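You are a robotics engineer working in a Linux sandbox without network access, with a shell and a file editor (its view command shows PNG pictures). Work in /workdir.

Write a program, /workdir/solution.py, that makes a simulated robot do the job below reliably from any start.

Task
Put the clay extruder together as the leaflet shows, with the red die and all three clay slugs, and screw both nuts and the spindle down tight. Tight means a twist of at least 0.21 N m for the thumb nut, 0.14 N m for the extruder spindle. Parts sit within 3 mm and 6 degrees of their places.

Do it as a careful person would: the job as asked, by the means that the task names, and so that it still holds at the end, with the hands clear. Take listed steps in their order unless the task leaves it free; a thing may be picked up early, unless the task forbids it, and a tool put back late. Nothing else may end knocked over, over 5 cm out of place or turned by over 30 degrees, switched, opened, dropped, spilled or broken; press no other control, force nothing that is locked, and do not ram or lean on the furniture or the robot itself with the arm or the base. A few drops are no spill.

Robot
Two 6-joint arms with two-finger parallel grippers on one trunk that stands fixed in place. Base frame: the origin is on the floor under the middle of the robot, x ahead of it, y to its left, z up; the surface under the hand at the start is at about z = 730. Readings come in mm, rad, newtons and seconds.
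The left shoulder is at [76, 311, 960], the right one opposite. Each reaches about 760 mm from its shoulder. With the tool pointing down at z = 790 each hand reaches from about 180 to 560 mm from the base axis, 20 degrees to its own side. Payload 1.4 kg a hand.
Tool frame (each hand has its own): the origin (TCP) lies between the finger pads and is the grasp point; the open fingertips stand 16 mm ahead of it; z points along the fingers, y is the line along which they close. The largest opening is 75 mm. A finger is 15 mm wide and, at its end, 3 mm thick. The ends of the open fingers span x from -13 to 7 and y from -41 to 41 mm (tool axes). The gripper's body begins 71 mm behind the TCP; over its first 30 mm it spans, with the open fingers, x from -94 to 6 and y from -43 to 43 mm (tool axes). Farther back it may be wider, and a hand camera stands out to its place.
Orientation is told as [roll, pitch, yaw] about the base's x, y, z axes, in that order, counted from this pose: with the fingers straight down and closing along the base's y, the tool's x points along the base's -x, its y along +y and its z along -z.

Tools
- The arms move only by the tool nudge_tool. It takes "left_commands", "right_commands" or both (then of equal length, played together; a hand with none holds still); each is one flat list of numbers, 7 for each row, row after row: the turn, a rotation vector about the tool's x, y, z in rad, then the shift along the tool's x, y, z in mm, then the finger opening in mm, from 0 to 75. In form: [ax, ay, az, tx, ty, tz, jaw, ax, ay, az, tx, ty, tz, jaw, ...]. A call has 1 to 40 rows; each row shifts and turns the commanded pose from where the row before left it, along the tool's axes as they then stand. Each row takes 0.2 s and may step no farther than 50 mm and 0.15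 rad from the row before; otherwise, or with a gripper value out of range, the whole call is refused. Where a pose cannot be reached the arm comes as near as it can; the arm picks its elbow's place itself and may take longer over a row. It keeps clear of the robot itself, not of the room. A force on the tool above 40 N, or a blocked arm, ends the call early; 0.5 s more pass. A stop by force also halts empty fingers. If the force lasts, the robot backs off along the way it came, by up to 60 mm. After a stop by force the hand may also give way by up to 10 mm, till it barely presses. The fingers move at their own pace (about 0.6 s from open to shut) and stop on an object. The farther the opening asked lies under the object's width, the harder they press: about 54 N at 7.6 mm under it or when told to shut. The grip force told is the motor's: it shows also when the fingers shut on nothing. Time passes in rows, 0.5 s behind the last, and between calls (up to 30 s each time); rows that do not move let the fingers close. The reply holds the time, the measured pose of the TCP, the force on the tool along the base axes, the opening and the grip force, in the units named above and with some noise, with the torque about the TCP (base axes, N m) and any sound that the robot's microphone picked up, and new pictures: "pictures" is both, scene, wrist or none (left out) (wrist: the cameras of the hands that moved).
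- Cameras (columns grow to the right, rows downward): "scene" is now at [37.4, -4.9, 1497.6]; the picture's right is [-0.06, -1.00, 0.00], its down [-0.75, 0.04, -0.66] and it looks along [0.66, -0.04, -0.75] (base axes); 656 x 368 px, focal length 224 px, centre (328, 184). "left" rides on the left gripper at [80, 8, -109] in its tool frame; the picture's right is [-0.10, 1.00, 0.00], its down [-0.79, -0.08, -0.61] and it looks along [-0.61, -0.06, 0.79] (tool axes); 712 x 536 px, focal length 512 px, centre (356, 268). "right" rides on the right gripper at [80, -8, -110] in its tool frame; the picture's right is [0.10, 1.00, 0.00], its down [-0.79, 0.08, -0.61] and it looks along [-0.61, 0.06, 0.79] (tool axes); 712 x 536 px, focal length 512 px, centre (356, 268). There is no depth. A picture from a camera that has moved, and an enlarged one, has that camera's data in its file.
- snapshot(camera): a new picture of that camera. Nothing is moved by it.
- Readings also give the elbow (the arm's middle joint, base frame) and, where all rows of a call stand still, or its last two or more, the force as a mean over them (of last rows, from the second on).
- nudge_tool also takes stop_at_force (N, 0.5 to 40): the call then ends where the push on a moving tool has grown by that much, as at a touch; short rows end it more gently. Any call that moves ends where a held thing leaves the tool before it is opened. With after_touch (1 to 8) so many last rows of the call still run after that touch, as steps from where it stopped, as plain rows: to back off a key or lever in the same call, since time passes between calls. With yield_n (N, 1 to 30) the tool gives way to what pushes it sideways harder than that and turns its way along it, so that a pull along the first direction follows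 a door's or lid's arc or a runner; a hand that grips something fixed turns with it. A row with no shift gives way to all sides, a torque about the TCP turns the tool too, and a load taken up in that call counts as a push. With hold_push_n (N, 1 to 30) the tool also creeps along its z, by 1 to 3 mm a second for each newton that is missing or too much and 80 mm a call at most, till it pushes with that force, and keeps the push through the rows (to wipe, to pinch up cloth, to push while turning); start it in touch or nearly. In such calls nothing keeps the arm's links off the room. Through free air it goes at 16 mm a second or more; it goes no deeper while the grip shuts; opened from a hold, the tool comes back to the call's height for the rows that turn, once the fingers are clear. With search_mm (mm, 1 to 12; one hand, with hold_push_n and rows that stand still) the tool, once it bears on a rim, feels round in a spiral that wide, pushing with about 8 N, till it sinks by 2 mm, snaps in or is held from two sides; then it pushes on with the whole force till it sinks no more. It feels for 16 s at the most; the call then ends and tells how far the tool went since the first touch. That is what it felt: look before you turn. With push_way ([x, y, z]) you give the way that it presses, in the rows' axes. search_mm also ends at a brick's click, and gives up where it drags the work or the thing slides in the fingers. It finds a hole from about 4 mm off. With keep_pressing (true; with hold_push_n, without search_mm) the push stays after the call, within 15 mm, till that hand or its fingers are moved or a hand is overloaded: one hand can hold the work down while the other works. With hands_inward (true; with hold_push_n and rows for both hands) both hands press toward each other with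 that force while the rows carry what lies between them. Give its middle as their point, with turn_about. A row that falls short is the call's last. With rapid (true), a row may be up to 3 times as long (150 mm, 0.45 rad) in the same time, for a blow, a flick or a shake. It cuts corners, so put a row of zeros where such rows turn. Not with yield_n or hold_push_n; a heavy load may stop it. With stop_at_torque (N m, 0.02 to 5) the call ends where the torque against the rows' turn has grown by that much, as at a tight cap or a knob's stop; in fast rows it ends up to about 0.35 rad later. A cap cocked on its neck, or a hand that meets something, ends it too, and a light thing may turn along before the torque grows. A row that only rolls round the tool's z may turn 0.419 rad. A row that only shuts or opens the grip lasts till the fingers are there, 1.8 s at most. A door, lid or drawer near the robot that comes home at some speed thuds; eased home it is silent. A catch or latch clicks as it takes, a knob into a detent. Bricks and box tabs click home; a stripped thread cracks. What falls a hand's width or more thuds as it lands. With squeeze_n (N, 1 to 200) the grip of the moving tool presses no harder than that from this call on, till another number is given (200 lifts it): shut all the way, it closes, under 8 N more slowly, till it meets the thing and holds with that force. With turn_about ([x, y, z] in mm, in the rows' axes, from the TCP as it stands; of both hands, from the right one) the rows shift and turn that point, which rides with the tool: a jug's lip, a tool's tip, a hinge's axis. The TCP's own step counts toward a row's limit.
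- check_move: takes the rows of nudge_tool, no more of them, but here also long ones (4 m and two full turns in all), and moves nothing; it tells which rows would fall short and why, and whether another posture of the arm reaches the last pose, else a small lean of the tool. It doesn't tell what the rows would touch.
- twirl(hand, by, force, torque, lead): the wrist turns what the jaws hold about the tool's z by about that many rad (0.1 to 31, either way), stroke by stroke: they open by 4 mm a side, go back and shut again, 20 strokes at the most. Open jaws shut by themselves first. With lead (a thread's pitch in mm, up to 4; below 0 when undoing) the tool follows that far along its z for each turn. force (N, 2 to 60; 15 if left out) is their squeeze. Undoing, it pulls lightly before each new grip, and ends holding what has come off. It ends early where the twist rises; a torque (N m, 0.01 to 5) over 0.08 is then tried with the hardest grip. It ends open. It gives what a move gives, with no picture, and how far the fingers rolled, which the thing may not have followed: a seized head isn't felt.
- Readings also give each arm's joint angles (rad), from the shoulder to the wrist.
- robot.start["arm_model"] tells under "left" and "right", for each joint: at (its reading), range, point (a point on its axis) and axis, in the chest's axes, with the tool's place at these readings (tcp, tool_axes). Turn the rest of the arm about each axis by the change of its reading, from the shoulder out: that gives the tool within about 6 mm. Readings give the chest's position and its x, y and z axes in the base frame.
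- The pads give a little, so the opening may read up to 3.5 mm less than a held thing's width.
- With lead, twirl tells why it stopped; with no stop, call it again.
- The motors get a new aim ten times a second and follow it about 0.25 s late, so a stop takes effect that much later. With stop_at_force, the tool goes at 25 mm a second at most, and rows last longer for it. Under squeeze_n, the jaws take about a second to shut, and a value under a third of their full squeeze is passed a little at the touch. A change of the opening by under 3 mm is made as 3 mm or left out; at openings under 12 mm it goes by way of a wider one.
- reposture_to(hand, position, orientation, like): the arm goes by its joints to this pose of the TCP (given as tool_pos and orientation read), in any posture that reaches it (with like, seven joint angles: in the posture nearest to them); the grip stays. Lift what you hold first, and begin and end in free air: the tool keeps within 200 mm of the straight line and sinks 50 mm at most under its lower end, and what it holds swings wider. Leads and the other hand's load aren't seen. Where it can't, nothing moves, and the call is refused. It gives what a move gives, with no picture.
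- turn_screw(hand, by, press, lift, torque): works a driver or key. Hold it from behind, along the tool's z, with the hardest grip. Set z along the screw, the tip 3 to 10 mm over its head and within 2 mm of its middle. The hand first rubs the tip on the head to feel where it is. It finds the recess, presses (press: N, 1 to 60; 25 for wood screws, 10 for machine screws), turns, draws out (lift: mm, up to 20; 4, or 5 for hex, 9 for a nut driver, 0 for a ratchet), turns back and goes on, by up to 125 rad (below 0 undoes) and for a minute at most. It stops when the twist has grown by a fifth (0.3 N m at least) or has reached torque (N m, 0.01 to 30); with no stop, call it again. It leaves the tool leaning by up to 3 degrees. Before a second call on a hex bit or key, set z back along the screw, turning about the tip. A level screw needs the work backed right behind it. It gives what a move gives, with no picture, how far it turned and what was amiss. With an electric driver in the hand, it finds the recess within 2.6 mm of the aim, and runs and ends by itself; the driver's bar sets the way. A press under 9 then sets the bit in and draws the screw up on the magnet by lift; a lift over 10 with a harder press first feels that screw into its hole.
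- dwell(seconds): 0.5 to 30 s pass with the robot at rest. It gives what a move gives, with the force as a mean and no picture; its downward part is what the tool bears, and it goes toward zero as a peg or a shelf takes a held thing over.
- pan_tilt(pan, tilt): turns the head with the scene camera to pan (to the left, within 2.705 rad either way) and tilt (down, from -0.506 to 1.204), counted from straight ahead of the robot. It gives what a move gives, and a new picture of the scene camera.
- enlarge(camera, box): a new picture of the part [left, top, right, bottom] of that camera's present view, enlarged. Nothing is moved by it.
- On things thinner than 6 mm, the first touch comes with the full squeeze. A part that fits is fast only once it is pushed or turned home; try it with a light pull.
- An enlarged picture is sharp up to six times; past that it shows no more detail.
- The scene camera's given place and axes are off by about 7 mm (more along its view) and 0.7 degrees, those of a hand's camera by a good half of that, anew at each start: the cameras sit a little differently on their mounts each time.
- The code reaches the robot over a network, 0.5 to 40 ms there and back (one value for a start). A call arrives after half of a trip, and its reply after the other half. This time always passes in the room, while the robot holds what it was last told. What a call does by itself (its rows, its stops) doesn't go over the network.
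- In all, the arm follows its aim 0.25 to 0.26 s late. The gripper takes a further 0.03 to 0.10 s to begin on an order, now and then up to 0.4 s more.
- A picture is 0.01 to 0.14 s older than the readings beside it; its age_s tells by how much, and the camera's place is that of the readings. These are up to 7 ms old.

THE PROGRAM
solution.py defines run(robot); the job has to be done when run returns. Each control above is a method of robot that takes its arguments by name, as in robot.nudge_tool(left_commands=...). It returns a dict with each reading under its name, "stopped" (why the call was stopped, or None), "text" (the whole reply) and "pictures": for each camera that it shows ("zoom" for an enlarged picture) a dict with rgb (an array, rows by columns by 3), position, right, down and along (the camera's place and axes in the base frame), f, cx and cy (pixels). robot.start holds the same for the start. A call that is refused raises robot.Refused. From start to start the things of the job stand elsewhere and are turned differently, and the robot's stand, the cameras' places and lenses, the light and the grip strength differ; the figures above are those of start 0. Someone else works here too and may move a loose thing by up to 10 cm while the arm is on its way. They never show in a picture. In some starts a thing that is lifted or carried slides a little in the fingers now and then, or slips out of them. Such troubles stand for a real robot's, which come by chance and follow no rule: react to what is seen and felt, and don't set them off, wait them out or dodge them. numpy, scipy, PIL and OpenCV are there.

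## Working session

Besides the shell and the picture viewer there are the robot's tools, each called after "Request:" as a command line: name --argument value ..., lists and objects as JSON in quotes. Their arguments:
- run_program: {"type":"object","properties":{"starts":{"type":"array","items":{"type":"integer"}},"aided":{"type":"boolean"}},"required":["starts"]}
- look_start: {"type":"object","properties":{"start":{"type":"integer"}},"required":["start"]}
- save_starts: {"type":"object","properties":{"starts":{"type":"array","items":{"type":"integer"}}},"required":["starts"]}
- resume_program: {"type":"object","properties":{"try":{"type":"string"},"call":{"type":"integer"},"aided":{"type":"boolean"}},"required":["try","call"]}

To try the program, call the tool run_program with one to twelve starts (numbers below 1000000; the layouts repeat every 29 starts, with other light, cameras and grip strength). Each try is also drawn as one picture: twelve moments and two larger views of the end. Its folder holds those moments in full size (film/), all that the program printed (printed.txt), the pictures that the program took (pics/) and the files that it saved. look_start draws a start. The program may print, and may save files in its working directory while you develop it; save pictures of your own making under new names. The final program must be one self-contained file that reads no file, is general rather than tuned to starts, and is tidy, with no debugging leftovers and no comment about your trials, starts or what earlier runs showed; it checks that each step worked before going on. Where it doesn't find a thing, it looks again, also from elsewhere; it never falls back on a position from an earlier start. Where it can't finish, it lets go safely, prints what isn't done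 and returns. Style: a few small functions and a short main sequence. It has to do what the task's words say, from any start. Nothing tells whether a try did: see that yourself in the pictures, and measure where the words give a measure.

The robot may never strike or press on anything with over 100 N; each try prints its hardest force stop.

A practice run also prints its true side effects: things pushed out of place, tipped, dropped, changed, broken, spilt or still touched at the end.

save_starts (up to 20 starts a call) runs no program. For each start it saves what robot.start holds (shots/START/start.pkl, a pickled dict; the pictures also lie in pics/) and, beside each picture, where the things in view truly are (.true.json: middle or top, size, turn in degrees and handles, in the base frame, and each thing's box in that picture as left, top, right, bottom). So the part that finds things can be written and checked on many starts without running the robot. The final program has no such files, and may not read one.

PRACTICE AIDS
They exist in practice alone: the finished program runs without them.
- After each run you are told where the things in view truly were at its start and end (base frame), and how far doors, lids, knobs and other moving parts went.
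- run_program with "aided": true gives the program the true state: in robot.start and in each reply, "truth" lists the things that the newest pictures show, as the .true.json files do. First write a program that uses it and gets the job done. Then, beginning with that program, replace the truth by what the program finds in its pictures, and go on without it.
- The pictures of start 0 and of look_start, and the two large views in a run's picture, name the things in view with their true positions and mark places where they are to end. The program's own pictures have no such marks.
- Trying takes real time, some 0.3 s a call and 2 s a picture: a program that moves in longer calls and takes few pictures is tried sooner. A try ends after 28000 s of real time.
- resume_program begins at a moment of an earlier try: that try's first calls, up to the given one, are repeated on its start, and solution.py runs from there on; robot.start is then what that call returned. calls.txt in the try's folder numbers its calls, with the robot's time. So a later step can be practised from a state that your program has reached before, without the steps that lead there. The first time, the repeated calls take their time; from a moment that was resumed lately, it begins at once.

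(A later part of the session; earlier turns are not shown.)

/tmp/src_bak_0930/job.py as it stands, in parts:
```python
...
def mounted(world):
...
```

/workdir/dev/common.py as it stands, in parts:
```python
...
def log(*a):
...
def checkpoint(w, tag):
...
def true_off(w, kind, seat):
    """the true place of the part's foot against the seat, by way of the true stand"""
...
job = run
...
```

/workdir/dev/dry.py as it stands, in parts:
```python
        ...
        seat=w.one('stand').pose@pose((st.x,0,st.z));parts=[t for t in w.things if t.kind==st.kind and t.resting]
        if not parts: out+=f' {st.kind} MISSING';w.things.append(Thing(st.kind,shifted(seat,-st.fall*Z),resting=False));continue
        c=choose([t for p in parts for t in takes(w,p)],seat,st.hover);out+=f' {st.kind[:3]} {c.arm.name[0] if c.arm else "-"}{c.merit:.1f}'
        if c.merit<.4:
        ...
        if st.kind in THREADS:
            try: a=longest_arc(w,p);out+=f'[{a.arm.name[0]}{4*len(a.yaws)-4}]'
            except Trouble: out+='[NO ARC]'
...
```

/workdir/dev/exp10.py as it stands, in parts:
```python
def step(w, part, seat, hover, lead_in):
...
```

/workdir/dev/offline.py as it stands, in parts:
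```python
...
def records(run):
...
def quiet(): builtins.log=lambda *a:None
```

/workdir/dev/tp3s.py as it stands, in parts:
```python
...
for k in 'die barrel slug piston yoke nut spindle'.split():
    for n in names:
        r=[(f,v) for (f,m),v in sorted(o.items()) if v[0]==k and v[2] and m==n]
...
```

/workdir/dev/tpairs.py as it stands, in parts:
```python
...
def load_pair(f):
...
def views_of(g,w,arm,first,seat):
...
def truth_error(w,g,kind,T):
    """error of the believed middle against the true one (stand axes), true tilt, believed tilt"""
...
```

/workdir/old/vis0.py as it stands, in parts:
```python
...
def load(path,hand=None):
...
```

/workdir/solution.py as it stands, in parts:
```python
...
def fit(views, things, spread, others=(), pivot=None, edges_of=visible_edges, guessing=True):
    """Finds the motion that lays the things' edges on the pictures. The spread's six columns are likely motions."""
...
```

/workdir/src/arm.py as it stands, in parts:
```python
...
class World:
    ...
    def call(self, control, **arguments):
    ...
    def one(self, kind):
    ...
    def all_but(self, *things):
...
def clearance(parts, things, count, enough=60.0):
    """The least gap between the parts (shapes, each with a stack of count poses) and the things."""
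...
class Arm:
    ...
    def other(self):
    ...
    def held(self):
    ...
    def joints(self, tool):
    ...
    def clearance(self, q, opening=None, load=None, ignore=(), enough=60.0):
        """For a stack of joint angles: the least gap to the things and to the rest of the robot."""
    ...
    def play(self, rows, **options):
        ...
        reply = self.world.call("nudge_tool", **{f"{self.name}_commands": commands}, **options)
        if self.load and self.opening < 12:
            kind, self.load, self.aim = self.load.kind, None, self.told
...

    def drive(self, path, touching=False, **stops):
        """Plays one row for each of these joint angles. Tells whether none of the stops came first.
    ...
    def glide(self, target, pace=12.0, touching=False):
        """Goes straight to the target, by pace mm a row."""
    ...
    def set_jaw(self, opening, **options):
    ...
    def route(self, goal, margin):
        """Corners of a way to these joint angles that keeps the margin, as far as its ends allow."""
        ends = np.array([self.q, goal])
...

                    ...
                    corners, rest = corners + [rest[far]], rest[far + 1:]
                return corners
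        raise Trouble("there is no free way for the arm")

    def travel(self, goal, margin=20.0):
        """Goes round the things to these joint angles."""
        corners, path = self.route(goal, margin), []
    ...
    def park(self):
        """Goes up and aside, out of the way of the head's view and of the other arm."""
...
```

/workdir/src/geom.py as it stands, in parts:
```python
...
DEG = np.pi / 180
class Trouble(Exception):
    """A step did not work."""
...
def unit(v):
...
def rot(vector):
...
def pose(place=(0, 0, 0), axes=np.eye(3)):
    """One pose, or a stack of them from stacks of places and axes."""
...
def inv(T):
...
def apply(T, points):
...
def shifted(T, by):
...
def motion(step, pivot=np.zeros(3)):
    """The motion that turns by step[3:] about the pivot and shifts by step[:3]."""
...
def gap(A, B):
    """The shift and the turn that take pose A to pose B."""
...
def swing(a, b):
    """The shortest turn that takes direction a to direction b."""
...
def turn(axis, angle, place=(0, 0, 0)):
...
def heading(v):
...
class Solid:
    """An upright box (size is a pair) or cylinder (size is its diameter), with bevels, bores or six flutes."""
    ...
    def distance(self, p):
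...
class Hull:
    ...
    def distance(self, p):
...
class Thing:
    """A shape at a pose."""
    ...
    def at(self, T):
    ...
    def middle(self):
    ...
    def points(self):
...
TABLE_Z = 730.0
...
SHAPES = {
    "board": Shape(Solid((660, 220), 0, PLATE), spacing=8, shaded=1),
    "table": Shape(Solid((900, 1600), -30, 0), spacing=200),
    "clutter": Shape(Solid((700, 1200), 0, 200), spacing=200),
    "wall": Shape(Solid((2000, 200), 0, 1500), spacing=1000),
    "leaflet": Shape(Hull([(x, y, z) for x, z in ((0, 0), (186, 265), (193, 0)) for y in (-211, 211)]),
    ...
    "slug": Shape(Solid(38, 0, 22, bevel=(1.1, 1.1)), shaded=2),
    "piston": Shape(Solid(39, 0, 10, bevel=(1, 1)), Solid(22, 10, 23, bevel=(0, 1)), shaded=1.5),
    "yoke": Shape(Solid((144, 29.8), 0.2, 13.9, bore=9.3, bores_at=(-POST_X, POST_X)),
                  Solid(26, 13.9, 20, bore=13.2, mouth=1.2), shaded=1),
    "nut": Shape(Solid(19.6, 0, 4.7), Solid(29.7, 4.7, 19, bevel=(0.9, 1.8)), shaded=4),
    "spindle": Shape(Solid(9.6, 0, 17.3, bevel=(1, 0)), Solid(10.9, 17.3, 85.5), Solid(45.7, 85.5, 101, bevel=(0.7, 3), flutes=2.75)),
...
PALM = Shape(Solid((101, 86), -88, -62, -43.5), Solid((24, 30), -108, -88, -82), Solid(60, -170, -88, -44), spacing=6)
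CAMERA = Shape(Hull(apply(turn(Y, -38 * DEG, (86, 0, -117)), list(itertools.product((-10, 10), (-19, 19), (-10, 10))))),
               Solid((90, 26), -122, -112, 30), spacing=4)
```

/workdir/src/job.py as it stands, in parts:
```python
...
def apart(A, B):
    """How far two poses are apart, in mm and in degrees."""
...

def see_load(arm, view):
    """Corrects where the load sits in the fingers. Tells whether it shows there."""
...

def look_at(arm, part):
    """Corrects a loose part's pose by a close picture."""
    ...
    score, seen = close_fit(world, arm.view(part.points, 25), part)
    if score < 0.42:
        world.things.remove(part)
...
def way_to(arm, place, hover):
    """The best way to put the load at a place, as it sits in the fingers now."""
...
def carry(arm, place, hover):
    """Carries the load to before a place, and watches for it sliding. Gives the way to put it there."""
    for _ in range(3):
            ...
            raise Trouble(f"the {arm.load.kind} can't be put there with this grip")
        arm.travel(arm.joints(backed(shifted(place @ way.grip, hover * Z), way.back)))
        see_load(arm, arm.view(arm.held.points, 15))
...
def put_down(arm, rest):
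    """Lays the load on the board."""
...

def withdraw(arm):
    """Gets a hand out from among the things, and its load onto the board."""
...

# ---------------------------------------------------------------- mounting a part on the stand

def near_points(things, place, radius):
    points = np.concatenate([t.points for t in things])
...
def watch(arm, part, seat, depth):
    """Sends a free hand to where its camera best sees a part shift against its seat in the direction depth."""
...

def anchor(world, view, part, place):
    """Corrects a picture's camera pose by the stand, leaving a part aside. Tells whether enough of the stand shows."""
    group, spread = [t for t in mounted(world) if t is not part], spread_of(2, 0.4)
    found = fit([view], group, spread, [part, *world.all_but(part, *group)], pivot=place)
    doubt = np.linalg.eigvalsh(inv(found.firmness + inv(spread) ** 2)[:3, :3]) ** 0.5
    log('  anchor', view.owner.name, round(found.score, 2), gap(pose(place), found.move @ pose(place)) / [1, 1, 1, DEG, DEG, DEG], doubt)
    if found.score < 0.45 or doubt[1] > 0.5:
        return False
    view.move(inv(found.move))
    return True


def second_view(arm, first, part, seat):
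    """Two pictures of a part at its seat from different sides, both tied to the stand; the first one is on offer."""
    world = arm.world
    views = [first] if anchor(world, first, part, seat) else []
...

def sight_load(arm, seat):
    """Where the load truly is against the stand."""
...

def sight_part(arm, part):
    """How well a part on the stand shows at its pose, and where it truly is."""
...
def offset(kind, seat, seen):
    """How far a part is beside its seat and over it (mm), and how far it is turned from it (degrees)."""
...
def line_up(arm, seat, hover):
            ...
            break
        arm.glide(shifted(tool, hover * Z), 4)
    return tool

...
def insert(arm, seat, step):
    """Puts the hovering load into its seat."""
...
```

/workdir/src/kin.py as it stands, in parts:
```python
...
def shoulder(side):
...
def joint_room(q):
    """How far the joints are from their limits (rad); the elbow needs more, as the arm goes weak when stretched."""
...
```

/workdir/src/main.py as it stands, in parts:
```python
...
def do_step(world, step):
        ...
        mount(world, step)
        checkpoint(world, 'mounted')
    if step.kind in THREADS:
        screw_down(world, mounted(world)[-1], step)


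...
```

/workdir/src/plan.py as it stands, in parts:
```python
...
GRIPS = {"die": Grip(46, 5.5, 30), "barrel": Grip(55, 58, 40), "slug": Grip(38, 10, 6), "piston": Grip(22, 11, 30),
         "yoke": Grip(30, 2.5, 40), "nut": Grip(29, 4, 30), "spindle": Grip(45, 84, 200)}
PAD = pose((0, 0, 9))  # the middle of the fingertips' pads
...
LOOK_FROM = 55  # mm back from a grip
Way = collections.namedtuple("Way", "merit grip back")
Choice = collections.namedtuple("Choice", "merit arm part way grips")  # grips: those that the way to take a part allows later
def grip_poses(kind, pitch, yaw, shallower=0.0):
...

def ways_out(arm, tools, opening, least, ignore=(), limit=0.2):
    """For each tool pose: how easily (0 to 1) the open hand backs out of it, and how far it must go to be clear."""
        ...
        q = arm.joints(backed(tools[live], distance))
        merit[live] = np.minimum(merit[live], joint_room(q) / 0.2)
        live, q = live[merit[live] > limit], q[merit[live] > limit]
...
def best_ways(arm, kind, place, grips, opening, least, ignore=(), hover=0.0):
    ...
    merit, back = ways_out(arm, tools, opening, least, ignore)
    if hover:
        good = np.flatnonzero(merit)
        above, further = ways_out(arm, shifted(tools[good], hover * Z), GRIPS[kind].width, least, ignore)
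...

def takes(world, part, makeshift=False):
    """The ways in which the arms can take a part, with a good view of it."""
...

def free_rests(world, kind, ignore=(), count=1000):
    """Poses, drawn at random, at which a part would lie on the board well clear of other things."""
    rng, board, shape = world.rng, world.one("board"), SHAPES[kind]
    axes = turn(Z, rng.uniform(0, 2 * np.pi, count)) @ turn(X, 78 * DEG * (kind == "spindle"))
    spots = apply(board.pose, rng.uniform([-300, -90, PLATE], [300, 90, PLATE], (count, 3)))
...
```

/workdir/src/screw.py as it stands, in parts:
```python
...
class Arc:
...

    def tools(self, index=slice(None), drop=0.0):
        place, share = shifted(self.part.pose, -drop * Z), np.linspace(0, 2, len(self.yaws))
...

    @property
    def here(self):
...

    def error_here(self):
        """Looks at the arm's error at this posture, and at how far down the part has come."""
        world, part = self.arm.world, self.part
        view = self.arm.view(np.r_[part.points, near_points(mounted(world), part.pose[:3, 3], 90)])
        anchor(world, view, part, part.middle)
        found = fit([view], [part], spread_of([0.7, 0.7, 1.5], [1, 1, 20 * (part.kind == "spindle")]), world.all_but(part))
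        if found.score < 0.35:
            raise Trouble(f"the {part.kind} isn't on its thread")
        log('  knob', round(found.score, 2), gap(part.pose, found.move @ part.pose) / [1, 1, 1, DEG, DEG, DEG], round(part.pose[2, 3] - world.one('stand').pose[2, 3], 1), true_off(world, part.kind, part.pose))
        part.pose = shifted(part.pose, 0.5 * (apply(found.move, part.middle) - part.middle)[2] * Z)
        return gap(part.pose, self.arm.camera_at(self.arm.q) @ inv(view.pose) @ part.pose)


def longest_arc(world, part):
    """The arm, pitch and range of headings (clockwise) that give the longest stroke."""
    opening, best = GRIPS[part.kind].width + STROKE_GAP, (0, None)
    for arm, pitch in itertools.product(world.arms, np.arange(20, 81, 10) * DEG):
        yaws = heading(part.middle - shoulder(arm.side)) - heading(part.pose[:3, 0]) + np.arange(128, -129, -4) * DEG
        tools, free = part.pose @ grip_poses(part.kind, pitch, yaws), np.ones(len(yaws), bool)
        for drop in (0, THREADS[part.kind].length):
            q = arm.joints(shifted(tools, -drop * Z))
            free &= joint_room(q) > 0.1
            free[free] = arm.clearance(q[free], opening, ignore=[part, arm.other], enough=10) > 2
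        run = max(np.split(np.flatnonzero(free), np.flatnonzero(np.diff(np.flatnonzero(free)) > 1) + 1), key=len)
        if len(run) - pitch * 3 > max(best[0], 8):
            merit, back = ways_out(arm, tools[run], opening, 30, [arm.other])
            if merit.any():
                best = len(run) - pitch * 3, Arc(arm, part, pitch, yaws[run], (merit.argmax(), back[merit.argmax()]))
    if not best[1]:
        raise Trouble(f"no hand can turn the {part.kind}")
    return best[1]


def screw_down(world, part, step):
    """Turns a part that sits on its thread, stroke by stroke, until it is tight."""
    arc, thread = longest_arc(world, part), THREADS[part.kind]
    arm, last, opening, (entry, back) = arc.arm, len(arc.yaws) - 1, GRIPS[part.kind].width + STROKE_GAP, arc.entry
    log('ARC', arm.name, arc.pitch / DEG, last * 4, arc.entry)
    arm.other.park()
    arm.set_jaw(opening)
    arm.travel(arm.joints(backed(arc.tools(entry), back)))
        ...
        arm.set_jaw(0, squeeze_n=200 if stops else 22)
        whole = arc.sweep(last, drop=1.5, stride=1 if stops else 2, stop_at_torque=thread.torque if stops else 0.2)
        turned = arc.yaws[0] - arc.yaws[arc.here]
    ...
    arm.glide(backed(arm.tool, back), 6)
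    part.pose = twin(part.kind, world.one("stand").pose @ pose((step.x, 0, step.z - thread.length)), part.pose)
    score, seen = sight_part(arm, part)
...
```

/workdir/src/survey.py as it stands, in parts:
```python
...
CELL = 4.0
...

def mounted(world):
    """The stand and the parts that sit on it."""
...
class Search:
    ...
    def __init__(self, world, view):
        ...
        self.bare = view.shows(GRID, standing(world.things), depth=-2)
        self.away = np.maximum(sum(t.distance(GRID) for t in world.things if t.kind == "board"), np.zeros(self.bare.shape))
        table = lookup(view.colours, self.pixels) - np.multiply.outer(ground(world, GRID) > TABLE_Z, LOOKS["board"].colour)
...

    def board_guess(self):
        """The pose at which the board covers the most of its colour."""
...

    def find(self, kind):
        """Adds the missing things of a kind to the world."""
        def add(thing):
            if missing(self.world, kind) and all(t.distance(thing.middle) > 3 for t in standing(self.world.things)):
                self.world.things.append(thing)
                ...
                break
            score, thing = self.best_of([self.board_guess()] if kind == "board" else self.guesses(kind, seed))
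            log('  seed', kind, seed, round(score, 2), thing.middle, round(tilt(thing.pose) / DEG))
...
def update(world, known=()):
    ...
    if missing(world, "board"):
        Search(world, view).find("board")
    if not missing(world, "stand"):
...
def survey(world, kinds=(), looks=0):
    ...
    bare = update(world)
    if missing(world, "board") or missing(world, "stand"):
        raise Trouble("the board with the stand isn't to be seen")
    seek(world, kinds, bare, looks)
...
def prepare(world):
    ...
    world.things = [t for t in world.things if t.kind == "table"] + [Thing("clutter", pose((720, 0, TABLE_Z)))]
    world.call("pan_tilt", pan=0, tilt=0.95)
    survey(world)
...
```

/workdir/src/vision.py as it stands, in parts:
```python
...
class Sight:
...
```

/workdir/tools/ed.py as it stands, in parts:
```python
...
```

```bash
cd /workdir && python - <<'EOF'
import sys;sys.path.insert(0,'dev')
from offline import *
r=next(records('034_start4'))
for t in r['truth']: print(t['name'],t['size'],t['tilt'])
EOF
```

```text
extruder stand [156.0, 104.0, 184.0] 0
extruder die [46.0, 46.0, 14.0] 0
extruder barrel [55.0, 55.0, 84.0] 0
clay slug [38.0, 38.0, 22.0] 0
clay slug [38.0, 38.0, 22.0] 27
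clay slug [38.0, 38.0, 22.0] 0
extruder piston [39.0, 39.0, 23.0] 0
extruder yoke [144.0, 30.0, 20.0] 17
thumb nut [30.0, 30.0, 19.0] 0
thumb nut [30.0, 30.0, 19.0] 21
extruder spindle [46.0, 46.0, 101.0] 86
extruder die [46.0, 46.0, 14.0] 0
extruder die [46.0, 46.0, 14.0] 0
```

```bash
cd /workdir && PYTHONPATH=tools python - <<'EOF'
from ed import *
sub(G,'Solid(19.6, 0, 4.7), Solid(29.7, 4.7, 19, bevel=(0.9, 1.8))','Solid(18.6, 0, 4.7), Solid(30, 4.7, 18.7, bevel=(0.9, 1.8))')
sub(G,'Solid(39, 0, 10, bevel=(1, 1))','Solid(39, 0, 10, bevel=(1.4, 1))')
cut(J,'def see_load(arm, view):','def look_at(','''def fit_load(views, held, tool, others):
    """How well the pictures show a load, and where. It may have slid or swivelled between the pads."""
    pad, axes, found = (tool @ PAD)[:3, 3], tool[:3, :3] @ rot(-34 * DEG * Y), []  # z: the hand camera's line of sight
    contacts = pad + np.outer([-1, 1], axes[:, 1]) * (GRIPS[held.kind].width / 2 - 2)
    for slide, swivel in (2, 0), (6, 0), (6, -20), (6, 20), (6, -45), (6, 45):
        start = held.at(motion(np.r_[0, 0, 0, swivel * DEG * axes[:, 1]], pad) @ held.pose)
        spread = spread_of([slide, 0.8, slide if len(views) > 1 else 2], [0.7, 1.4 * slide, 0.7], axes)
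        result = fit(views, [start], spread, others, pivot=pad, edges_of=functools.partial(visible_edges, bevels=BEVELS))
        seen = start.at(result.move @ start.pose)
        doubt = 0.08 * (slide > 2) + 0.03 * max(seen.distance(contacts).max(), 0)
        found.append(((result.score - 0.3 - doubt) * result.length ** 0.5, result.score, seen.pose))
        if found[0][1] > 0.8:
            break
    return max(found, key=lambda f: f[0])[1:]


def see_load(arm, view):
    """Corrects where the load sits in the fingers. Tells whether it shows there."""
    score, seen = fit_load([view], arm.held, arm.tool, arm.world.things)
    log('  load', round(score, 2), gap(arm.load.pose, inv(arm.tool) @ seen) / [1, 1, 1, DEG, DEG, DEG])
    if score > 0.35:
        arm.load.pose = inv(arm.tool) @ seen
    return score > 0.35


''')
cut(J,'def anchor(world, view, part, place):','def second_view','''def anchor(world, view, part, place):
    """Corrects a hand camera's pose by the stand, leaving a part aside. Tells whether enough of the stand shows."""
    group = [t for t in mounted(world) if t is not part]
    sways = gap(pose(place), view.pose @ inv(view.owner.camera_at(view.stance + np.diag(JOINT_PLAY))) @ pose(place))
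    prior = sways.T @ sways + spread_of(1.5, 0.3) ** 2
    found = fit([view], group, np.linalg.cholesky(prior), [part, *world.all_but(part, *group)], pivot=place)
    doubt = np.linalg.eigvalsh(inv(found.firmness + inv(prior))[:3, :3]) ** 0.5
    log('  anchor', view.owner.name, round(found.score, 2), gap(pose(place), found.move @ pose(place)) / [1, 1, 1, DEG, DEG, DEG], doubt)
    if found.score < 0.45 or doubt[1] > 0.5:
        return False
    view.move(inv(found.move))
    return True


''')
sub(J,'''def near_points(things''','''JOINT_PLAY = np.array([0.3, 0.3, 0.4, 1.3, 1.1, 1.1]) * DEG  # how far the joints may stand from their corrected readings


def near_points(things''')
cut(J,'def sight_load(arm, seat):','def sight_part(','''def depth_error(views, part, others):
    """The shift of a part along the first picture's line of sight, which only the second picture tells well."""
    ray = unit(part.middle - views[0].eye)
    found = fit(views[1:], [part], spread_of([0.7, 0.7, 5], 1, swing(Z, ray)), others)
    return pose(ray * ((apply(found.move, part.middle) - part.middle) @ ray) * (found.score > 0.55))


def sight_load(arm, seat):
    """Where the load truly is against the stand."""
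    world = arm.world
    view = arm.view(np.r_[arm.held.points, near_points(mounted(world), seat[:3, 3], 70)])
    see_load(arm, view)
    views = second_view(arm, view, arm.held, seat[:3, 3])
    return fuse(arm, view, views, seat)


def fuse(arm, view, views, seat):
    world = arm.world
    if view in views:
        view.move(depth_error(views, arm.load.at(view.pose @ inv(arm.mount) @ arm.load.pose), world.things))
    tool = view.pose @ inv(arm.mount)
    score, seen = fit_load(views, arm.load.at(tool @ arm.load.pose), tool, world.things)
    log('  load2', round(score, 2), gap(arm.load.pose, inv(tool) @ seen) / [1, 1, 1, DEG, DEG, DEG], 'OFF', offset(arm.load.kind, seat, seen), true_off(world, arm.load.kind, seat))
    if score < 0.4:
        raise Trouble(f"the {arm.load.kind} isn't in the fingers as it should be")
    if view in views and (apart(arm.load.pose, inv(tool) @ seen) > [3, 4]).any():
        arm.load.pose = inv(tool) @ seen
    return seen


''')
EOF
cat > dev/tp3.py <<'EOF'
import sys;sys.path.insert(0,'/workdir/dev')
from tpairs import *
import job
quiet();out={};last={}
_fl=job.fit_load
def fl(*a):
    r=_fl(*a);last['s']=r[0];return r
job.fit_load=fl
for f in sorted(glob.glob('/tmp/pairs/*.pkl'))[int(sys.argv[1])::2]:
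    x=load_pair(f)
    if not x: continue
    run,g,w,arm,first,seat=x
    if run=='034_start1' and 300<g[0]['n']<460 or run=='034_start14' and 330<g[0]['n']<350: continue
    if len(sys.argv)>2 and arm.load.kind not in sys.argv[2:]: continue
    see_load(arm,first)
    views=views_of(g,w,arm,first,seat)
    if len(views)<2: print('no anchor',f,len(views),first in views);continue
    try: T=job.fuse(arm,first,views[:2],seat)
    except Trouble: print('trouble',f);continue
    out[f,'new']=(arm.load.kind,last['s'],truth_error(w,g,arm.load.kind,T))
pickle.dump(out,open(f'/tmp/var{sys.argv[1]}.pkl','wb'))
EOF
sed -i 's/for n in names:/for n in names:\n        if not any(v[0]==k for v in o.values()): continue/; s/bad\[:7\]/bad[:14]/' dev/tp3s.py
export OMP_NUM_THREADS=1; time (python dev/tp3.py 0 & python dev/tp3.py 1; wait); python dev/tp3s.py
```

```text
no anchor /tmp/pairs/033_start22_0722.pkl 1 False
no anchor /tmp/pairs/034_start15_0429.pkl 1 False
no anchor /tmp/pairs/034_start24_0981.pkl 1 False
no anchor /tmp/pairs/034_start5_0794.pkl 1 False
no anchor /tmp/pairs/034_start7_0462.pkl 1 False
die new 30 score [0.77, 0.83, 0.9] p90 [0.5 0.6 0.6] 0.7 0 
barrel new 35 score [0.79, 0.81, 0.9] p90 [0.6 0.5 0.5] 0.4 0 
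slug new 128 score [0.55, 0.74, 0.87] p90 [1.1 1.5 0.5] 0.8 3 4/1_0231(2,47) 4/1_0238(3,46) 4/1_0300(3,0)
piston new 20 score [0.66, 0.71, 0.84] p90 [1.  1.  0.9] 0.7 0 
yoke new 39 score [0.48, 0.71, 0.82] p90 [1.3 0.8 0.7] 0.7 2 4/15_0423(15,0) 4/15_0426(19,5)
nut new 60 score [0.56, 0.64, 0.73] p90 [1.6 1.6 1. ] 4.9 9 3/22_0395(1,5) 3/2_0538(0,6) 3/2_0542(2,5) 3/2_0547(20,6) 4/15_0670(2,5) 4/15_0678(2,6) 4/15_0681(2,5) 4/15_0723(3,4) 4/15_0726(1,6)
spindle new 20 score [0.61, 0.66, 0.8] p90 [1.7 1.1 0.7] 0.5 0 
real	3m29.658s
user	6m41.008s
sys	0m12.246s
```

```bash
cd /workdir && PYTHONPATH=tools python - <<'EOF'
from ed import *
# ---- job.py: two views
sub(J,"spread = spread_of([slide, 0.8, slide if len(views) > 1 else 2], [0.7, 1.4 * slide, 0.7], axes)",
      "spread = spread_of([slide, 2, slide] if len(views) > 1 else [slide, 0.8, 2], [0.7, 1.4 * slide, 0.7], axes)")
cut(J,'def second_view(arm, first, part, seat):','def sight_part(','''def match_depth(views, part, others):
    """Moves the first camera along its line of sight, till it sees the part where the second one does."""
    ray = unit(part.middle - views[0].eye)
    fits = [fit([view], [part], spread_of([0.7, 0.7, 5], 1, swing(Z, ray)), others) for view in views]
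    if min(found.score for found in fits) > 0.55:
        first, second = (apply(found.move, part.middle) @ ray for found in fits)
        views[0].move(pose(ray * (second - first)))


def second_view(arm, first, part, seat):
    """Two pictures of a part at its seat from different sides, both tied to the stand; the first one is on offer."""
    world = arm.world
    views = [first] if anchor(world, first, part, seat) else []
    for _ in range(4):
        watch(arm.other, part, seat, unit(seat - (views or [first])[-1].eye))
        view = arm.other.view(np.r_[part.points, near_points(mounted(world), seat, 70)])
        if anchor(world, view, part, seat):
            views.append(view)
        if len(views) == 2:
            return views
    raise Trouble("the stand isn't where it was")


def sight_load(arm, seat):
    """Where the load truly is against the stand."""
    world = arm.world
    view = arm.view(np.r_[arm.held.points, near_points(mounted(world), seat[:3, 3], 70)])
    see_load(arm, view)
    views = second_view(arm, view, arm.held, seat[:3, 3])
    return fuse(arm, view, views, seat)


def fuse(arm, view, views, seat):
    world = arm.world
    match_depth(views, arm.load.at(view.pose @ inv(arm.mount) @ arm.load.pose), world.things)
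    tool = view.pose @ inv(arm.mount)
    score, seen = fit_load(views, arm.load.at(tool @ arm.load.pose), tool, world.things)
    log('  load2', round(score, 2), gap(arm.load.pose, inv(tool) @ seen) / [1, 1, 1, DEG, DEG, DEG], 'OFF', offset(arm.load.kind, seat, seen), true_off(world, arm.load.kind, seat))
    if score < 0.4:
        raise Trouble(f"the {arm.load.kind} isn't in the fingers as it should be")
    if view in views and (apart(arm.load.pose, inv(tool) @ seen) > [3, 4]).any():
        arm.load.pose = inv(tool) @ seen
    return seen


''')
sub(J,'''part, seat)
    found = fit(views, [part], spread_of(1.5''','''part, seat)
    match_depth(views, part, world.all_but(part))
    found = fit(views, [part], spread_of(1.5''')
sub(J,'''            break
        arm.glide(shifted(tool, hover * Z), 4)''','''            break
        if not ways_out(arm, shifted(tool, 2 * Z)[None], arm.opening + 5, 30, [arm.other])[0][0]:
            raise Trouble(f"the {arm.load.kind} has slid too far in the fingers")
        arm.glide(shifted(tool, hover * Z), 4)''')
sub(J,'if score < 0.42:','if score < (0.65 if part.kind == "piston" else 0.42):  # white things are easily taken for the piston')
# ---- vertical descent
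sub(P,'"merit grip back")','"merit grip back rise")  # how far the open hand must go back, and the loaded one up')
cut(P,'def ways_out(','        merit[live] = np.minimum(merit[live], joint_room','''def ways_out(arm, tools, opening, least, ignore=(), upward=False):
    """For each tool pose: how easily (0 to 1) the hand backs or rises out of it, and how far it must go to be clear."""
    merit, back, live, limit = np.ones(len(tools)), np.zeros(len(tools)), np.arange(len(tools)), 0.2
    for distance, wanted in BACKS:
        q = arm.joints(shifted(tools[live], distance * Z) if upward else backed(tools[live], distance))
''')
cut(P,'''    if hover:
''','def takes(','''    good, rise = np.flatnonzero(merit), np.zeros(len(tools))
    if hover:
        above, rise[good] = ways_out(arm, shifted(tools[good], hover * Z), GRIPS[kind].width, least, ignore, upward=True)
        merit[good] = np.minimum(merit[good], above)
    merit[good] += 0.1 * np.minimum(joint_room(arm.joints(tools[good])), 0.8) * (merit[good] > 0)
    merit[good] -= 0.03 * abs(arm.joints(tools[good])[:, 5]) * (merit[good] > 0)
    merit, back, rise = (values.reshape(grips.shape[:2]) for values in (merit, back, rise))
    return [Way(merit[row, i], grips[row, i], back[row, i], rise[row, i]) for row, i in enumerate(merit.argmax(1))]


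''')
sub(P,'''    merit[good] += 0.1 * np.minimum(joint_room(arm.joints(tools[good])), 0.8) * (merit[good] > 0)
    merit[good] -= 0.03 * abs(arm.joints(tools[good])[:, 5]) * (merit[good] > 0)
''','''    q = arm.joints(tools)
    merit += (merit > 0) * (0.1 * np.minimum(joint_room(q), 0.8) - 0.03 * abs(q[:, 5]))
''')
sub(J,"arm.travel(arm.joints(backed(shifted(place @ way.grip, hover * Z), way.back)))","arm.travel(arm.joints(shifted(place @ way.grip, (hover + way.rise) * Z)))")
sub(J,'Carries the load to before a place','Carries the load to above a place')
# ---- laying down, withdrawing
sub(P,'def free_rests(world, kind, ignore=(), count=1000):','def free_rests(world, kind, ignore=(), lean=0, count=1000):')
sub(P,'''turn(X, 78 * DEG * (kind == "spindle"))''','''turn(X, (lean + 78 * (kind == "spindle")) * DEG)''')
cut(J,'def withdraw(arm):','# ---------------------------------------------------------------- mounting','''def lay_down(arm):
    """Puts the load on the board; upright, unless it sits too badly in the fingers."""
    arm.other.park()
    for lean, height in itertools.product((0, 25, 90), (0, 8)):
        rests = shifted(free_rests(arm.world, arm.load.kind, lean=lean)[:25], height * Z)
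        merits = [min(way_to(arm, rest, 15).merit, 1) for rest in rests]
        if any(merits):
            return put_down(arm, rests[np.argmax(merits)])
    raise Trouble(f"the {arm.load.kind} can't be laid down")


def withdraw(arm):
    """Gets a hand out from among the things, and its load onto the board."""
    def merit(path):
        gaps = arm.clearance(path, load=arm.load, enough=20)
        return gaps.min() + 0.3 * gaps[-1] + 100 * min(joint_room(path).min(), 0)

    if not arm.load and not arm.jaw:
        arm.set_jaw(arm.opening + 8)
    if arm.clearance(arm.q[None], load=arm.load, enough=20)[0] < 15:
        ways = [Z, -arm.tool[:3, 2], *(way for way in unit(arm.world.rng.normal(size=(80, 3))) if way[2] > 0)]
        paths = [arm.joints(shifted(arm.tool, np.outer(range(4, 41, 4), way))) for way in ways]
        arm.drive(paths[np.argmax([merit(path) + 3 * way[2] for path, way in zip(paths, ways)])], stop_at_force=30)
    if arm.load:
        lay_down(arm)


''')
# ---- arm.py
sub(A,'if self.load and self.opening < 12:','if self.load and (self.opening < 12 or "left the tool" in reply["text"]):')
sub(A,'''                return corners
        raise Trouble("there is no free way for the arm")
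''','''                return corners
        if margin < 8:
            raise Trouble("there is no free way for the arm")
        return self.route(goal, margin / 2)
''')
sub(A,'that keeps the margin, as far as its ends allow.','that keeps the margin, as far as the room allows.')
# ---- survey.py
cut(S,'    def board_guess(self):','    def find(self, kind)','''    def find_board(self):
        """Adds the board to the world, where it covers the most of its colour."""
        woody, yaws = self.likeness("board", self.pixels), np.arange(0, 180, 3) * DEG
        offsets = np.mgrid[-90:91, -90:91, 1:2][..., 0].transpose(1, 2, 0) * CELL
        shapes = [np.float32(Thing("board", turn(Z, yaw)).distance(offsets) < 0) for yaw in yaws]
        covers = np.array([cv2.filter2D(woody, -1, shape / shape.sum(), borderType=cv2.BORDER_CONSTANT) for shape in shapes])
        k, i, j = np.unravel_index(covers.argmax(), covers.shape)
        log('  board', covers.max())
        if covers.max() < 0.3:
            raise Trouble("the board isn't to be seen")
        self.world.things.append(self.polished(Thing("board", turn(Z, yaws[k], GRID[i, j] - SHAPES["board"].middle)), 0, 0.01))

''')
sub(S,'self.best_of([self.board_guess()] if kind == "board" else self.guesses(kind, seed))','self.best_of(self.guesses(kind, seed))')
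sub(S,'Search(world, view).find("board")','Search(world, view).find_board()')
sub(S,'''    if missing(world, "board") or missing(world, "stand"):
        raise Trouble("the board with the stand isn't to be seen")''','''    if missing(world, "stand"):
        raise Trouble("the stand isn't to be seen")''')
sub(S,'world.call("pan_tilt", pan=0, tilt=0.95)','world.call("pan_tilt", pan=world.rng.uniform(-0.06, 0.06), tilt=0.95)')
sub(S,'''        self.away = np''','''        self.bare &= ~sum((t.distance(GRID) < 25 for t in world.things if t.kind == "leaflet"), np.zeros_like(self.bare))
        self.away = np''')
sub(S,"all(t.distance(thing.middle) > 3 for t in standing(self.world.things))","all(t.distance(thing.middle) > 3 + 35 * (t.kind == \"leaflet\") for t in standing(self.world.things))")
sub(M,'tries=6','tries=8')
sub(M,'''        checkpoint(world, 'mounted')
''','''        checkpoint(world, 'mounted')
    else:
        survey(world)
''')
EOF
sed -n '/^def update/,/^def survey/p' src/survey.py; cat dev/scenes.py; cat dev/tsurvey.py; cat tools/ts.sh
```

```text
def update(world, known=()):
    """Brings the world up to date with what the head sees. Gives the cells that it saw bare."""
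    x, y, _ = (520, 0, 0) if missing(world, "board") else world.one("board").middle
    view = world.head.mosaic(np.array(list(itertools.product((x - 230, x + 290), (y - 520, y + 520), (TABLE_Z, TABLE_Z + 70)))))
    world.things = [t for t in world.things if t.kind != "clutter"]
    search = Search(world, view)
    world.things = [t for t in world.things if t in known or t.kind not in LOOKS or t.kind == "stand" or not t.resting or search.follow([t])]
    if missing(world, "board"):
        Search(world, view).find_board()
    if not missing(world, "stand"):
        follow_stand(world, view)
    search = Search(world, view)
    for kind in LOOKS:
        search.find(kind)
    return search.bare


def survey(world, kinds=(), looks=0):
import sys,glob,pickle,builtins,time,os
sys.path[:0]=['/workdir/src','/workdir/dev','/workdir/tools']
builtins.log=lambda *a:None
from common import *
from dv import draw,tile
class Fake:
    def __init__(s,start): s.start=start;s.truth=start['truth']
def scene(n,calibrated=True):
    f=sorted(glob.glob(f'/workdir/runs/02[89]_start{n}/overview.pkl')+glob.glob(f'/workdir/runs/03[01]_start{n}/overview.pkl'))[-1]
    pic,_,last=pickle.load(open(glob.glob(os.path.dirname(f)+'/mosaic_*')[0],'rb'));lens,truth=pickle.load(open(f,'rb'))
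    st=pickle.load(open(f'/workdir/shots/{n}/start.pkl','rb'))
    w=World(Fake(dict(st,truth=truth)));w.readings=last;w.head.lens=lens
    x0,y0=round(328-pic['cx']/4),round(184-pic['cy']/4);rgb=pic['rgb'].astype(np.float32)
    for j in range(rgb.shape[0]//368):
        for i in range(rgb.shape[1]//656):
            rgb[j*368:j*368+368,i*656:i*656+656]=exposed_like(rgb[j*368:j*368+368,i*656:i*656+656],lens['rgb'][y0+92*j:y0+92*j+92,x0+164*i:x0+164*i+164])
    pic['rgb']=rgb;v=View(pic,w.head,told_pose(pic),w.robot_parts());w.true=truth_things(truth);w.truth=truth
    if not any(t.kind=='board' for t in w.true): w.true+=[t for t in truth_things(json.load(open(f'/workdir/shots/{n}/pics/000_scene.true.json'))['things']) if t.kind in('board','holder')]
    if calibrated:
        c=f'/tmp/head{n}.pkl'
        if not os.path.exists(c):
            flat=[t for t in w.true if getattr(t,'tilt',0)==0 and t.kind!='leaflet']
            r=fit([v],flat,spread_of([7,7,9],.7,v.pose[:3,:3]),pivot=v.eye);P=inv(r.move)@v.pose
            pickle.dump(gap(np.eye(4),inv(v.pose)@P)/Head.ERRORS,open(c,'wb'))
        w.head.errors=pickle.load(open(c,'rb'));v.pose=w.head.camera_at(v.stance,w.head.errors)
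    return w,v
import json
HAVE=list(range(29))
import sys;sys.path.insert(0,'/workdir/dev')
from scenes import *
def compare(w):
    out=[]
    for t in w.true:
        c=[o for o in w.things if o.kind.endswith(t.kind)]
        if not c: out.append(f'NO {t.kind}');continue
        mid=apply(t.pose,t.shape.middle);o=min(c,key=lambda o:norm(o.middle-mid));d=o.middle-mid;e=tilt(o.pose)/DEG
        if t.kind in('die','slug'):e=min(e,180-e)
        e-=getattr(t,'tilt',0)
        if norm(d)>4 or abs(e)>6: out.append(f'{t.kind} d{norm(d):.0f} tilt {getattr(t,"tilt",0)}{e:+.0f}')
    if not any(t.kind=='leaflet' for t in w.things): out.append('NO leaflet')
    return '; '.join(out)
if __name__=='__main__':
  ims=[];stats={}
  for n in [int(a) for a in sys.argv[1:] if a!='-v'] or HAVE:
    w,v=scene(n);w.things=[Thing('table',pose((600,0,730)))];t0=time.process_time();rec=[]
    builtins.log=lambda *a:rec.append(a)
    import survey;survey.log=builtins.log
    Search(w,v).find('board');s=Search(w,v)
    for k in LOOKS: s.find(k)
    print(n,f'{time.process_time()-t0:.0f}s',compare(w),'| unsure',' '.join(f'{r[1]}:{r[3]:.2f}' for r in rec if r[0]=='  seed' and .1<r[3]<.27))
    im=draw(v,w.things[1:],1);p=v.project(w.true[0].middle).astype(int);x=np.clip(p[0]-650,0,im.shape[1]-1300)
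    cv2.imwrite(f'/tmp/s{n}.png',im[:620,x:x+1300])
  print({k:(np.min(v,0).round(2).tolist(),np.median(v,0).round(2).tolist()) for k,v in stats.items()})
export OMP_NUM_THREADS=1; cd /workdir; (python dev/tsurvey.py ${1:-0 1 2 3 4 5 6} > /tmp/o1 2>&1 &  python dev/tsurvey.py ${2:-7 8 9 10 11 14 24} > /tmp/o2 2>&1; wait); cat /tmp/o1 /tmp/o2 | cut -c1-400
```

```bash
cd /workdir && PYTHONPATH=tools python - <<'EOF'
from ed import *
cut(S,'''    search = Search(world, view)
    world.things = [t for t in world.things if t in known''','''    if not missing(world, "stand"):''','''    search = Search(world, view)
    if missing(world, "board") or not search.follow([world.one("board")]):
        search.find_board()
    loose = [t for t in standing(world.things) if t.kind != "stand" and t.resting and not perched(t) and t not in known]
    for thing in loose:
        if not search.follow([thing]):
            world.things.remove(thing)
''')
sub(S,'''        self.world.things.append(self.polished(Thing("board", turn(Z, yaws[k], GRID[i, j] - SHAPES["board"].middle)), 0, 0.01))
''','''        self.world.things = [t for t in self.world.things if t.kind != "board"]
        self.world.things.append(self.polished(Thing("board", turn(Z, yaws[k], GRID[i, j] - SHAPES["board"].middle)), 0, 0.01))
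''')
sub(S,'''def mounted(world):''','''def perched(thing):
    """Whether a loose thing lies on top of something."""
    return thing.points[:, 2].min() > TABLE_Z + 50


def mounted(world):''')
sub(J,'''        if not parts:
''','''        parts = list(filter(perched, parts)) or parts
        if not parts:
''')
# ---- screw.py
cut(W,'    def error_here(self):','def screw_down','''    def error_here(self):
        """Looks at the arm's error at this posture, and at how far down the part has come."""
        world, part = self.arm.world, self.part
        view = self.arm.view(np.r_[part.points, near_points(mounted(world), part.pose[:3, 3], 90)])
        if not anchor(world, view, part, part.middle):
            view.move(inv(motion(self.errors_at()[self.here], part.pose[:3, 3])))
        found = fit([view], [part], spread_of([0.7, 0.7, 1.5], [1, 1, 20 * (part.kind == "spindle")]), world.all_but(part))
        log('  knob', round(found.score, 2), gap(part.pose, found.move @ part.pose) / [1, 1, 1, DEG, DEG, DEG], round(part.pose[2, 3] - world.one('stand').pose[2, 3], 1), true_off(world, part.kind, part.pose))
        if found.score > 0.5:
            part.pose = shifted(part.pose, 0.5 * (apply(found.move, part.middle) - part.middle)[2] * Z)
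        return gap(part.pose, self.arm.camera_at(self.arm.q) @ inv(view.pose) @ part.pose)


def free_headings(arm, part, tools, end, room):
    """The longest run of the tool poses round a part that stay within reach and clear till it is down at its end."""
    opening, free = GRIPS[part.kind].width + STROKE_GAP, np.ones(len(tools), bool)
    for drop in np.zeros(3), end[:3, 3] - part.pose[:3, 3]:
        low = shifted(tools, drop)
        q = arm.joints(low)
        free &= joint_room(q) > room
        free[free] = arm.clearance(q[free], opening, ignore=[part, arm.other], enough=10) > 2
        free[free] = clearance([(PALM, low[free]), (CAMERA, low[free])], arm.world.things, free.sum(), 12) > 10
    return max(np.split(np.flatnonzero(free), np.flatnonzero(np.diff(np.flatnonzero(free)) > 1) + 1), key=len)


def longest_arc(world, part, end):
    """The arm, pitch and range of headings (clockwise) that give the longest stroke. A stretched arm counts for less."""
    best = 0, None
    for (room, worth), arm, pitch in itertools.product(((0.22, 1), (0.1, 0.5)), world.arms, np.arange(20, 81, 10) * DEG):
        yaws = heading(part.middle - shoulder(arm.side)) - heading(part.pose[:3, 0]) + np.arange(128, -129, -4) * DEG
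        tools = part.pose @ grip_poses(part.kind, pitch, yaws)
        run = free_headings(arm, part, tools, end, room)
        length = worth * (len(run) - pitch * 3)
        if length > max(best[0], 4):
            merit, back = ways_out(arm, tools[run], GRIPS[part.kind].width + STROKE_GAP, 30, [arm.other])
            if merit.any():
                best = length, Arc(arm, part, pitch, yaws[run], (merit.argmax(), back[merit.argmax()]))
    if not best[1]:
        raise Trouble(f"no hand can turn the {part.kind}")
    return best[1]


''')
cut(W,'    def tools(self, index','    @property','''    def errors_at(self):
        """The error at each heading, from those at the two ends and the middle."""
        return np.column_stack([np.interp(np.linspace(0, 2, len(self.yaws)), range(3), column) for column in self.errors.T])

    def tools(self, index=slice(None), drop=0.0):
        place = shifted(self.part.pose, -drop * Z)
        return (motion(self.errors_at(), place[:3, 3]) @ place @ grip_poses(self.part.kind, self.pitch, self.yaws))[index]

''')
sub(W,'''    arc, thread = longest_arc(world, part), THREADS[part.kind]
''','''    thread = THREADS[part.kind]
    end = world.one("stand").pose @ pose((step.x, 0, step.z - thread.length))
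    arc = longest_arc(world, part, end)
''')
sub(W,'''        whole = arc.sweep(last''','''        if arm.opening < GRIPS[part.kind].width - 10:
            world.things.remove(part)
            raise Trouble(f"the {part.kind} isn't on its thread")
        whole = arc.sweep(last''')
sub(W,'world.one("stand").pose @ pose((step.x, 0, step.z - thread.length)), part.pose)','end, part.pose)')
sub('/workdir/dev/dry.py',"a=longest_arc(w,p);","a=longest_arc(w,p,shifted(p.pose,-THREADS[st.kind].length*Z));")
sub('/workdir/dev/dry.py',"Search(w,v).find('board')","Search(w,v).find_board()")
sub('/workdir/dev/tsurvey.py',"Search(w,v).find('board')","Search(w,v).find_board()")
EOF
sed -n '/^def screw_down/,$p' src/screw.py; export OMP_NUM_THREADS=1; time (python dev/dry.py $(seq 0 2 28) > /tmp/a.txt 2>&1 & python dev/dry.py $(seq 1 2 27) > /tmp/b.txt 2>&1; wait); cat /tmp/a.txt /tmp/b.txt | sort -n
```

```text
def screw_down(world, part, step):
    """Turns a part that sits on its thread, stroke by stroke, until it is tight."""
    thread = THREADS[part.kind]
    end = world.one("stand").pose @ pose((step.x, 0, step.z - thread.length))
    arc = longest_arc(world, part, end)
    arm, last, opening, (entry, back) = arc.arm, len(arc.yaws) - 1, GRIPS[part.kind].width + STROKE_GAP, arc.entry
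    log('ARC', arm.name, arc.pitch / DEG, last * 4, arc.entry)
    arm.other.park()
    arm.set_jaw(opening)
    arm.travel(arm.joints(backed(arc.tools(entry), back)))
    arc.errors[:] = arc.error_here()
    arm.glide(arc.tools(entry), 6)
    for station in (2, 1):
        arc.sweep(station * last // 2)
        arc.errors[station] = arc.error_here()
    stops = 0
    for stroke in range(int(1.5 * thread.length / thread.lead * 90 / last) + 6):
        arc.sweep(0)
        change = arc.error_here() - arc.errors[0]
        arc.errors += change * (0.5 if stroke else np.eye(3, 1))
        log('  errors', arc.errors[:, :3].ravel())
        arm.glide(arc.tools(0))
        arm.set_jaw(0, squeeze_n=200 if stops else 22)
        if arm.opening < GRIPS[part.kind].width - 10:
            world.things.remove(part)
            raise Trouble(f"the {part.kind} isn't on its thread")
        whole = arc.sweep(last, drop=1.5, stride=1 if stops else 2, stop_at_torque=thread.torque if stops else 0.2)
        turned = arc.yaws[0] - arc.yaws[arc.here]
        arm.set_jaw(opening)
        part.pose = shifted(part.pose, -thread.lead * turned / (2 * np.pi) * Z)
        log('  STROKE', stroke, whole, turned / DEG)
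        stops = 0 if whole else stops + 1
        if stops > 2 and turned < 15 * DEG:
            break
    arc.sweep(entry)
    arm.glide(backed(arm.tool, back), 6)
    part.pose = twin(part.kind, end, part.pose)
    score, seen = sight_part(arm, part)
    if stops < 3 or score < 0.4 or offset(part.kind, part.pose, seen)[1] > 1.5:
        part.pose = shifted(part.pose, (seen - part.pose)[2, 3] * Z)
        raise Trouble(f"the {part.kind} doesn't come tight")
 0 die l0.9 bar l1.0 slu l1.0 slu l1.0 slu l1.0 pis r0.8 yok r0.9 nut l1.0[l152] nut r1.0[r144] spi r1.0[l136] 7s
 1 die l0.6 bar r1.0 slu l1.0 slu l1.0 slu l1.0 pis l0.8 yok l1.0 nut l1.0[l144] nut l0.6[r88] spi r1.0[l120] 7s
 2 die l0.8 bar l1.1 slu l1.0 slu l1.0 slu l1.0 pis r0.8 yok r1.0 nut r1.0[r144] nut l0.6[l136] spi r1.0[r128] 7s
 3 die l0.9 bar l1.1 slu l1.0 slu l1.0 slu l1.0 pis l0.9 yok -0.0(RELAY 1.0) nut l1.0[l152] nut l1.0[l144] spi r1.0[l136] 8s
 4 die r0.9 bar l1.1 slu l1.0 slu l1.0 slu l1.0 pis r0.8 yok -0.0(RELAY 0.9) nut r1.0[l152] nut r0.9[r152] spi r1.0[l136] 8s
 5 die l0.9 bar l1.1 slu l1.0 slu l1.0 slu l1.0 pis l0.8 yok -0.0(RELAY 1.0) nut r1.0[l144] nut MISSING spi r1.0[l136] 6s
 6 die l0.9 bar l1.0 slu l1.0 slu l1.0 slu l1.0 pis l0.8 yok r0.9 nut l1.0[l152] nut l1.0[l112] spi r1.0[l136] 6s
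 7 die l0.6 bar l1.0 slu l1.0 slu l1.0 slu l1.0 pis r0.4 yok l0.9 nut l1.0[l176] nut l1.0[l152] spi r0.6[l136] 7s
 8 die l0.6 bar r1.0 slu l1.0 slu l1.0 slu l1.0 pis l0.9 yok r1.0 nut l1.0[l168] nut r1.0[l152] spi r1.1[l136] 7s
 9 die l0.8 bar l1.1 slu l1.0 slu l1.0 slu l1.0 piston MISSING yok -0.0(RELAY 0.4) nut r1.0[r136] nut l1.0[l144] spi r1.0[l128] 6s
10 die l0.8 bar l1.1 slu l1.0 slu l1.0 slu l1.0 pis l0.8 yok r0.9 nut l1.0[l144] nut r1.0[r144] spi r0.9[l136] 6s
11 die l0.7 bar l1.0 slu l1.0 slu l1.0 slu l1.0 pis l0.8 yok r0.9 nut r1.0[l160] nut -0.0(RELAY 0.0)[l136] spi r1.1[l136] 6s
12 die l0.8 bar r1.1 slu l1.0 slu l1.0 slu l0.9 pis l0.8 yok r1.0 nut r1.0[l136] nut r0.9[r144] spi r0.8[r128] 5s
13 die -0.0(RELAY 0.9) bar r1.0 slu l1.0 slu l1.0 slu l0.9 pis l0.8 yok r0.9 nut r1.0[l136] nut r1.0[r72] spi r1.0[l120] 6s
14 die l0.8 bar r1.1 slu r1.0 slu l1.0 slu l1.0 pis r0.8 yok r1.0 nut r1.0[r152] nut r0.5[r168] spi r1.1[r136] 9s
15 die l0.6 bar l1.1 slu l1.0 slu l1.0 slu l1.0 pis l0.9 yok r1.0 nut l1.0[l176] nut -0.0(RELAY 0.7)[l152] spi r1.0[l136] 8s
16 die l0.8 bar l1.1 slu l1.0 slu l1.0 slu l1.0 pis r0.9 yok r1.0 nut r1.0[r144] nut r1.0[r152] spi r1.0[r136] 6s
17 die l0.9 bar r1.0 slu l1.0 slu l1.0 slu l1.0 pis r0.8 yok l0.8 nut r1.0[l96] nut l1.0[l144] spi r1.0[l128] 6s
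18 die r0.9 bar l1.0 slu l1.0 slu l1.0 slu l1.0 pis -0.0(RELAY 0.0) yok l1.0 nut r1.0[r144] nut r0.9[l144] spi r1.1[l136] 6s
19 die r0.8 bar l1.0 slu l1.0 slu l1.0 slu l1.0 pis r0.8 yok r1.0 nut r1.0[l152] nut r1.0[r160] spi r1.1[r136] 8s
20 die l0.9 bar r1.1 slu l1.0 slu l1.0 slu l1.0 pis r0.9 yok r1.0 nut r1.0[r136] nut r1.0[r152] spi r1.1[l136] 7s
21 die l0.8 bar l1.0 slu l1.0 slu l1.0 slu l1.0 pis r0.8 yok r0.5 nut r1.0[r144] nut l1.0[l152] spi r0.7[l136] 7s
22 die l0.8 bar r1.1 slu l1.0 slu l1.0 slu l1.0 pis r0.8 yok r0.9 nut r1.0[r152] nut r0.9[l144] spi r1.1[r136] 7s
23 die l0.9 bar l1.1 slu l1.0 slu l1.0 slu l1.0 pis r0.8 yok r1.0 nut r1.0[r144] nut r1.0[l144] spi r1.1[l136] 7s
24 die l0.5 bar r1.0 slu l1.0 slu l1.0 slu l1.0 pis l0.8 yok -0.0(RELAY 1.0) nut r1.0[l136] nut r0.6[r104] spi r1.0[l120] 6s
25 die l0.9 bar r1.1 slu l1.0 slu l1.0 slu l1.0 pis r0.8 yok r0.6 nut l1.0[l144] nut -0.0(RELAY 1.0)[r96] spi r1.0[l120] 7s
26 die l0.9 bar l1.1 slu l1.0 slu l1.0 slu l1.0 pis l0.8 yok r1.0 nut r1.0[l152] nut r0.9[r144] spi r0.7[l136] 8s
27 die -0.0(RELAY 1.0) bar l1.0 slu l1.0 slu r1.0 slu l1.0 pis r0.8 yok r0.9 nut r1.0[r144] nut r1.0[r104] spi r1.0[r128] 7s
28 die l0.9 bar l1.1 slu l1.0 slu l1.0 slu l1.0 pis l0.8 yok r0.9 nut r1.0[r152] nut r1.0[l144] spi r1.0[r136] 7s
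real	1m44.484s
user	3m18.727s
sys	0m0.450s
```

```bash
cd /workdir && PYTHONPATH=tools python - <<'EOF'
from ed import *
cut(W,'    part.pose = twin(part.kind, end, part.pose)',None,'''    score, seen = sight_part(arm, part)
    if score > 0.4:
        part.pose = shifted(part.pose, (seen - part.pose)[2, 3] * Z)
    if stops < 3 or offset(part.kind, end, part.pose)[1] > 1.8:
        raise Trouble(f"the {part.kind} doesn't come tight")
    part.pose = twin(part.kind, end, part.pose)
''')
EOF
rm /tmp/world*.pkl; export OMP_NUM_THREADS=1; time (python dev/dry.py $(seq 0 2 28) > /tmp/a.txt 2>&1 & python dev/dry.py $(seq 1 2 27) > /tmp/b.txt 2>&1; wait); cat /tmp/a.txt /tmp/b.txt | sort -n | grep -E "found: .|MISS|RELAY 0.[0-5]|NO|Err" | cut -c1-200
```

```text
1 found: nut d4 tilt 49-32
 2 die l0.8 bar l1.1 slu l1.0 slu l1.0 slu l0.9 pis r0.8 yok r1.0 nut r1.0[r144] nut -0.0(RELAY 0.0)[l136] spi r1.0[r128] 6s
 5 die l0.9 bar l1.1 slu l1.0 slu l1.0 slu l1.0 pis l0.8 yok -0.0(RELAY 1.0) nut r1.0[r144] nut MISSING spi r1.0[l136] 7s
5 found: nut d177 tilt 50-50
7 found: piston d2 tilt 36-7; nut d2 tilt 47-27
 9 die l0.8 bar l1.1 slu l1.0 slu l1.0 slu l1.0 piston MISSING yok -0.0(RELAY 0.4) nut l1.0[l144] nut r1.0[r136] spi r1.0[l128] 6s
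9 found: NO piston
10 found: nut d3 tilt 20-20
11 die l0.7 bar l1.0 slu l1.0 slu l1.0 slu l1.0 pis l0.8 yok r0.9 nut r1.0[l160] nut l0.4(RELAY 0.4)[l136] spi r1.1[l136] 8s
11 found: slug d0 tilt 0+7; nut d3 tilt 21-19
13 found: NO leaflet
14 die l0.8 bar r1.1 slu r1.0 slu l1.0 slu l1.0 pis r0.8 yok r1.0 nut r1.0[r152] nut r0.3(RELAY 0.4)[r168] spi r1.1[r136] 13s
14 found: nut d9 tilt 50-16; nut d6 tilt 90-90
15 found: nut d3 tilt 20-20
18 die r0.9 bar l1.0 slu l1.0 slu l1.0 slu l1.0 piston MISSING yok l1.0 nut r1.0[r144] nut r0.9[l144] spi r1.1[l136] 5s
18 found: NO piston; nut d3 tilt 21-21
20 found: nut d6 tilt 21-20
21 die l0.8 bar l1.0 slu l1.0 slu l1.0 slu l1.0 pis r0.8 yok r0.5 nut r1.0[l152] nut MISSING spi r0.7[l136] 6s
21 found: nut d242 tilt 0+0
23 found: die d0 tilt 0+7
24 found: nut d3 tilt 21-21
25 found: nut d3 tilt 21-21
26 found: slug d3 tilt 38-13; nut d2 tilt 49-29
real	9m21.834s
user	18m29.917s
sys	0m1.117s
```

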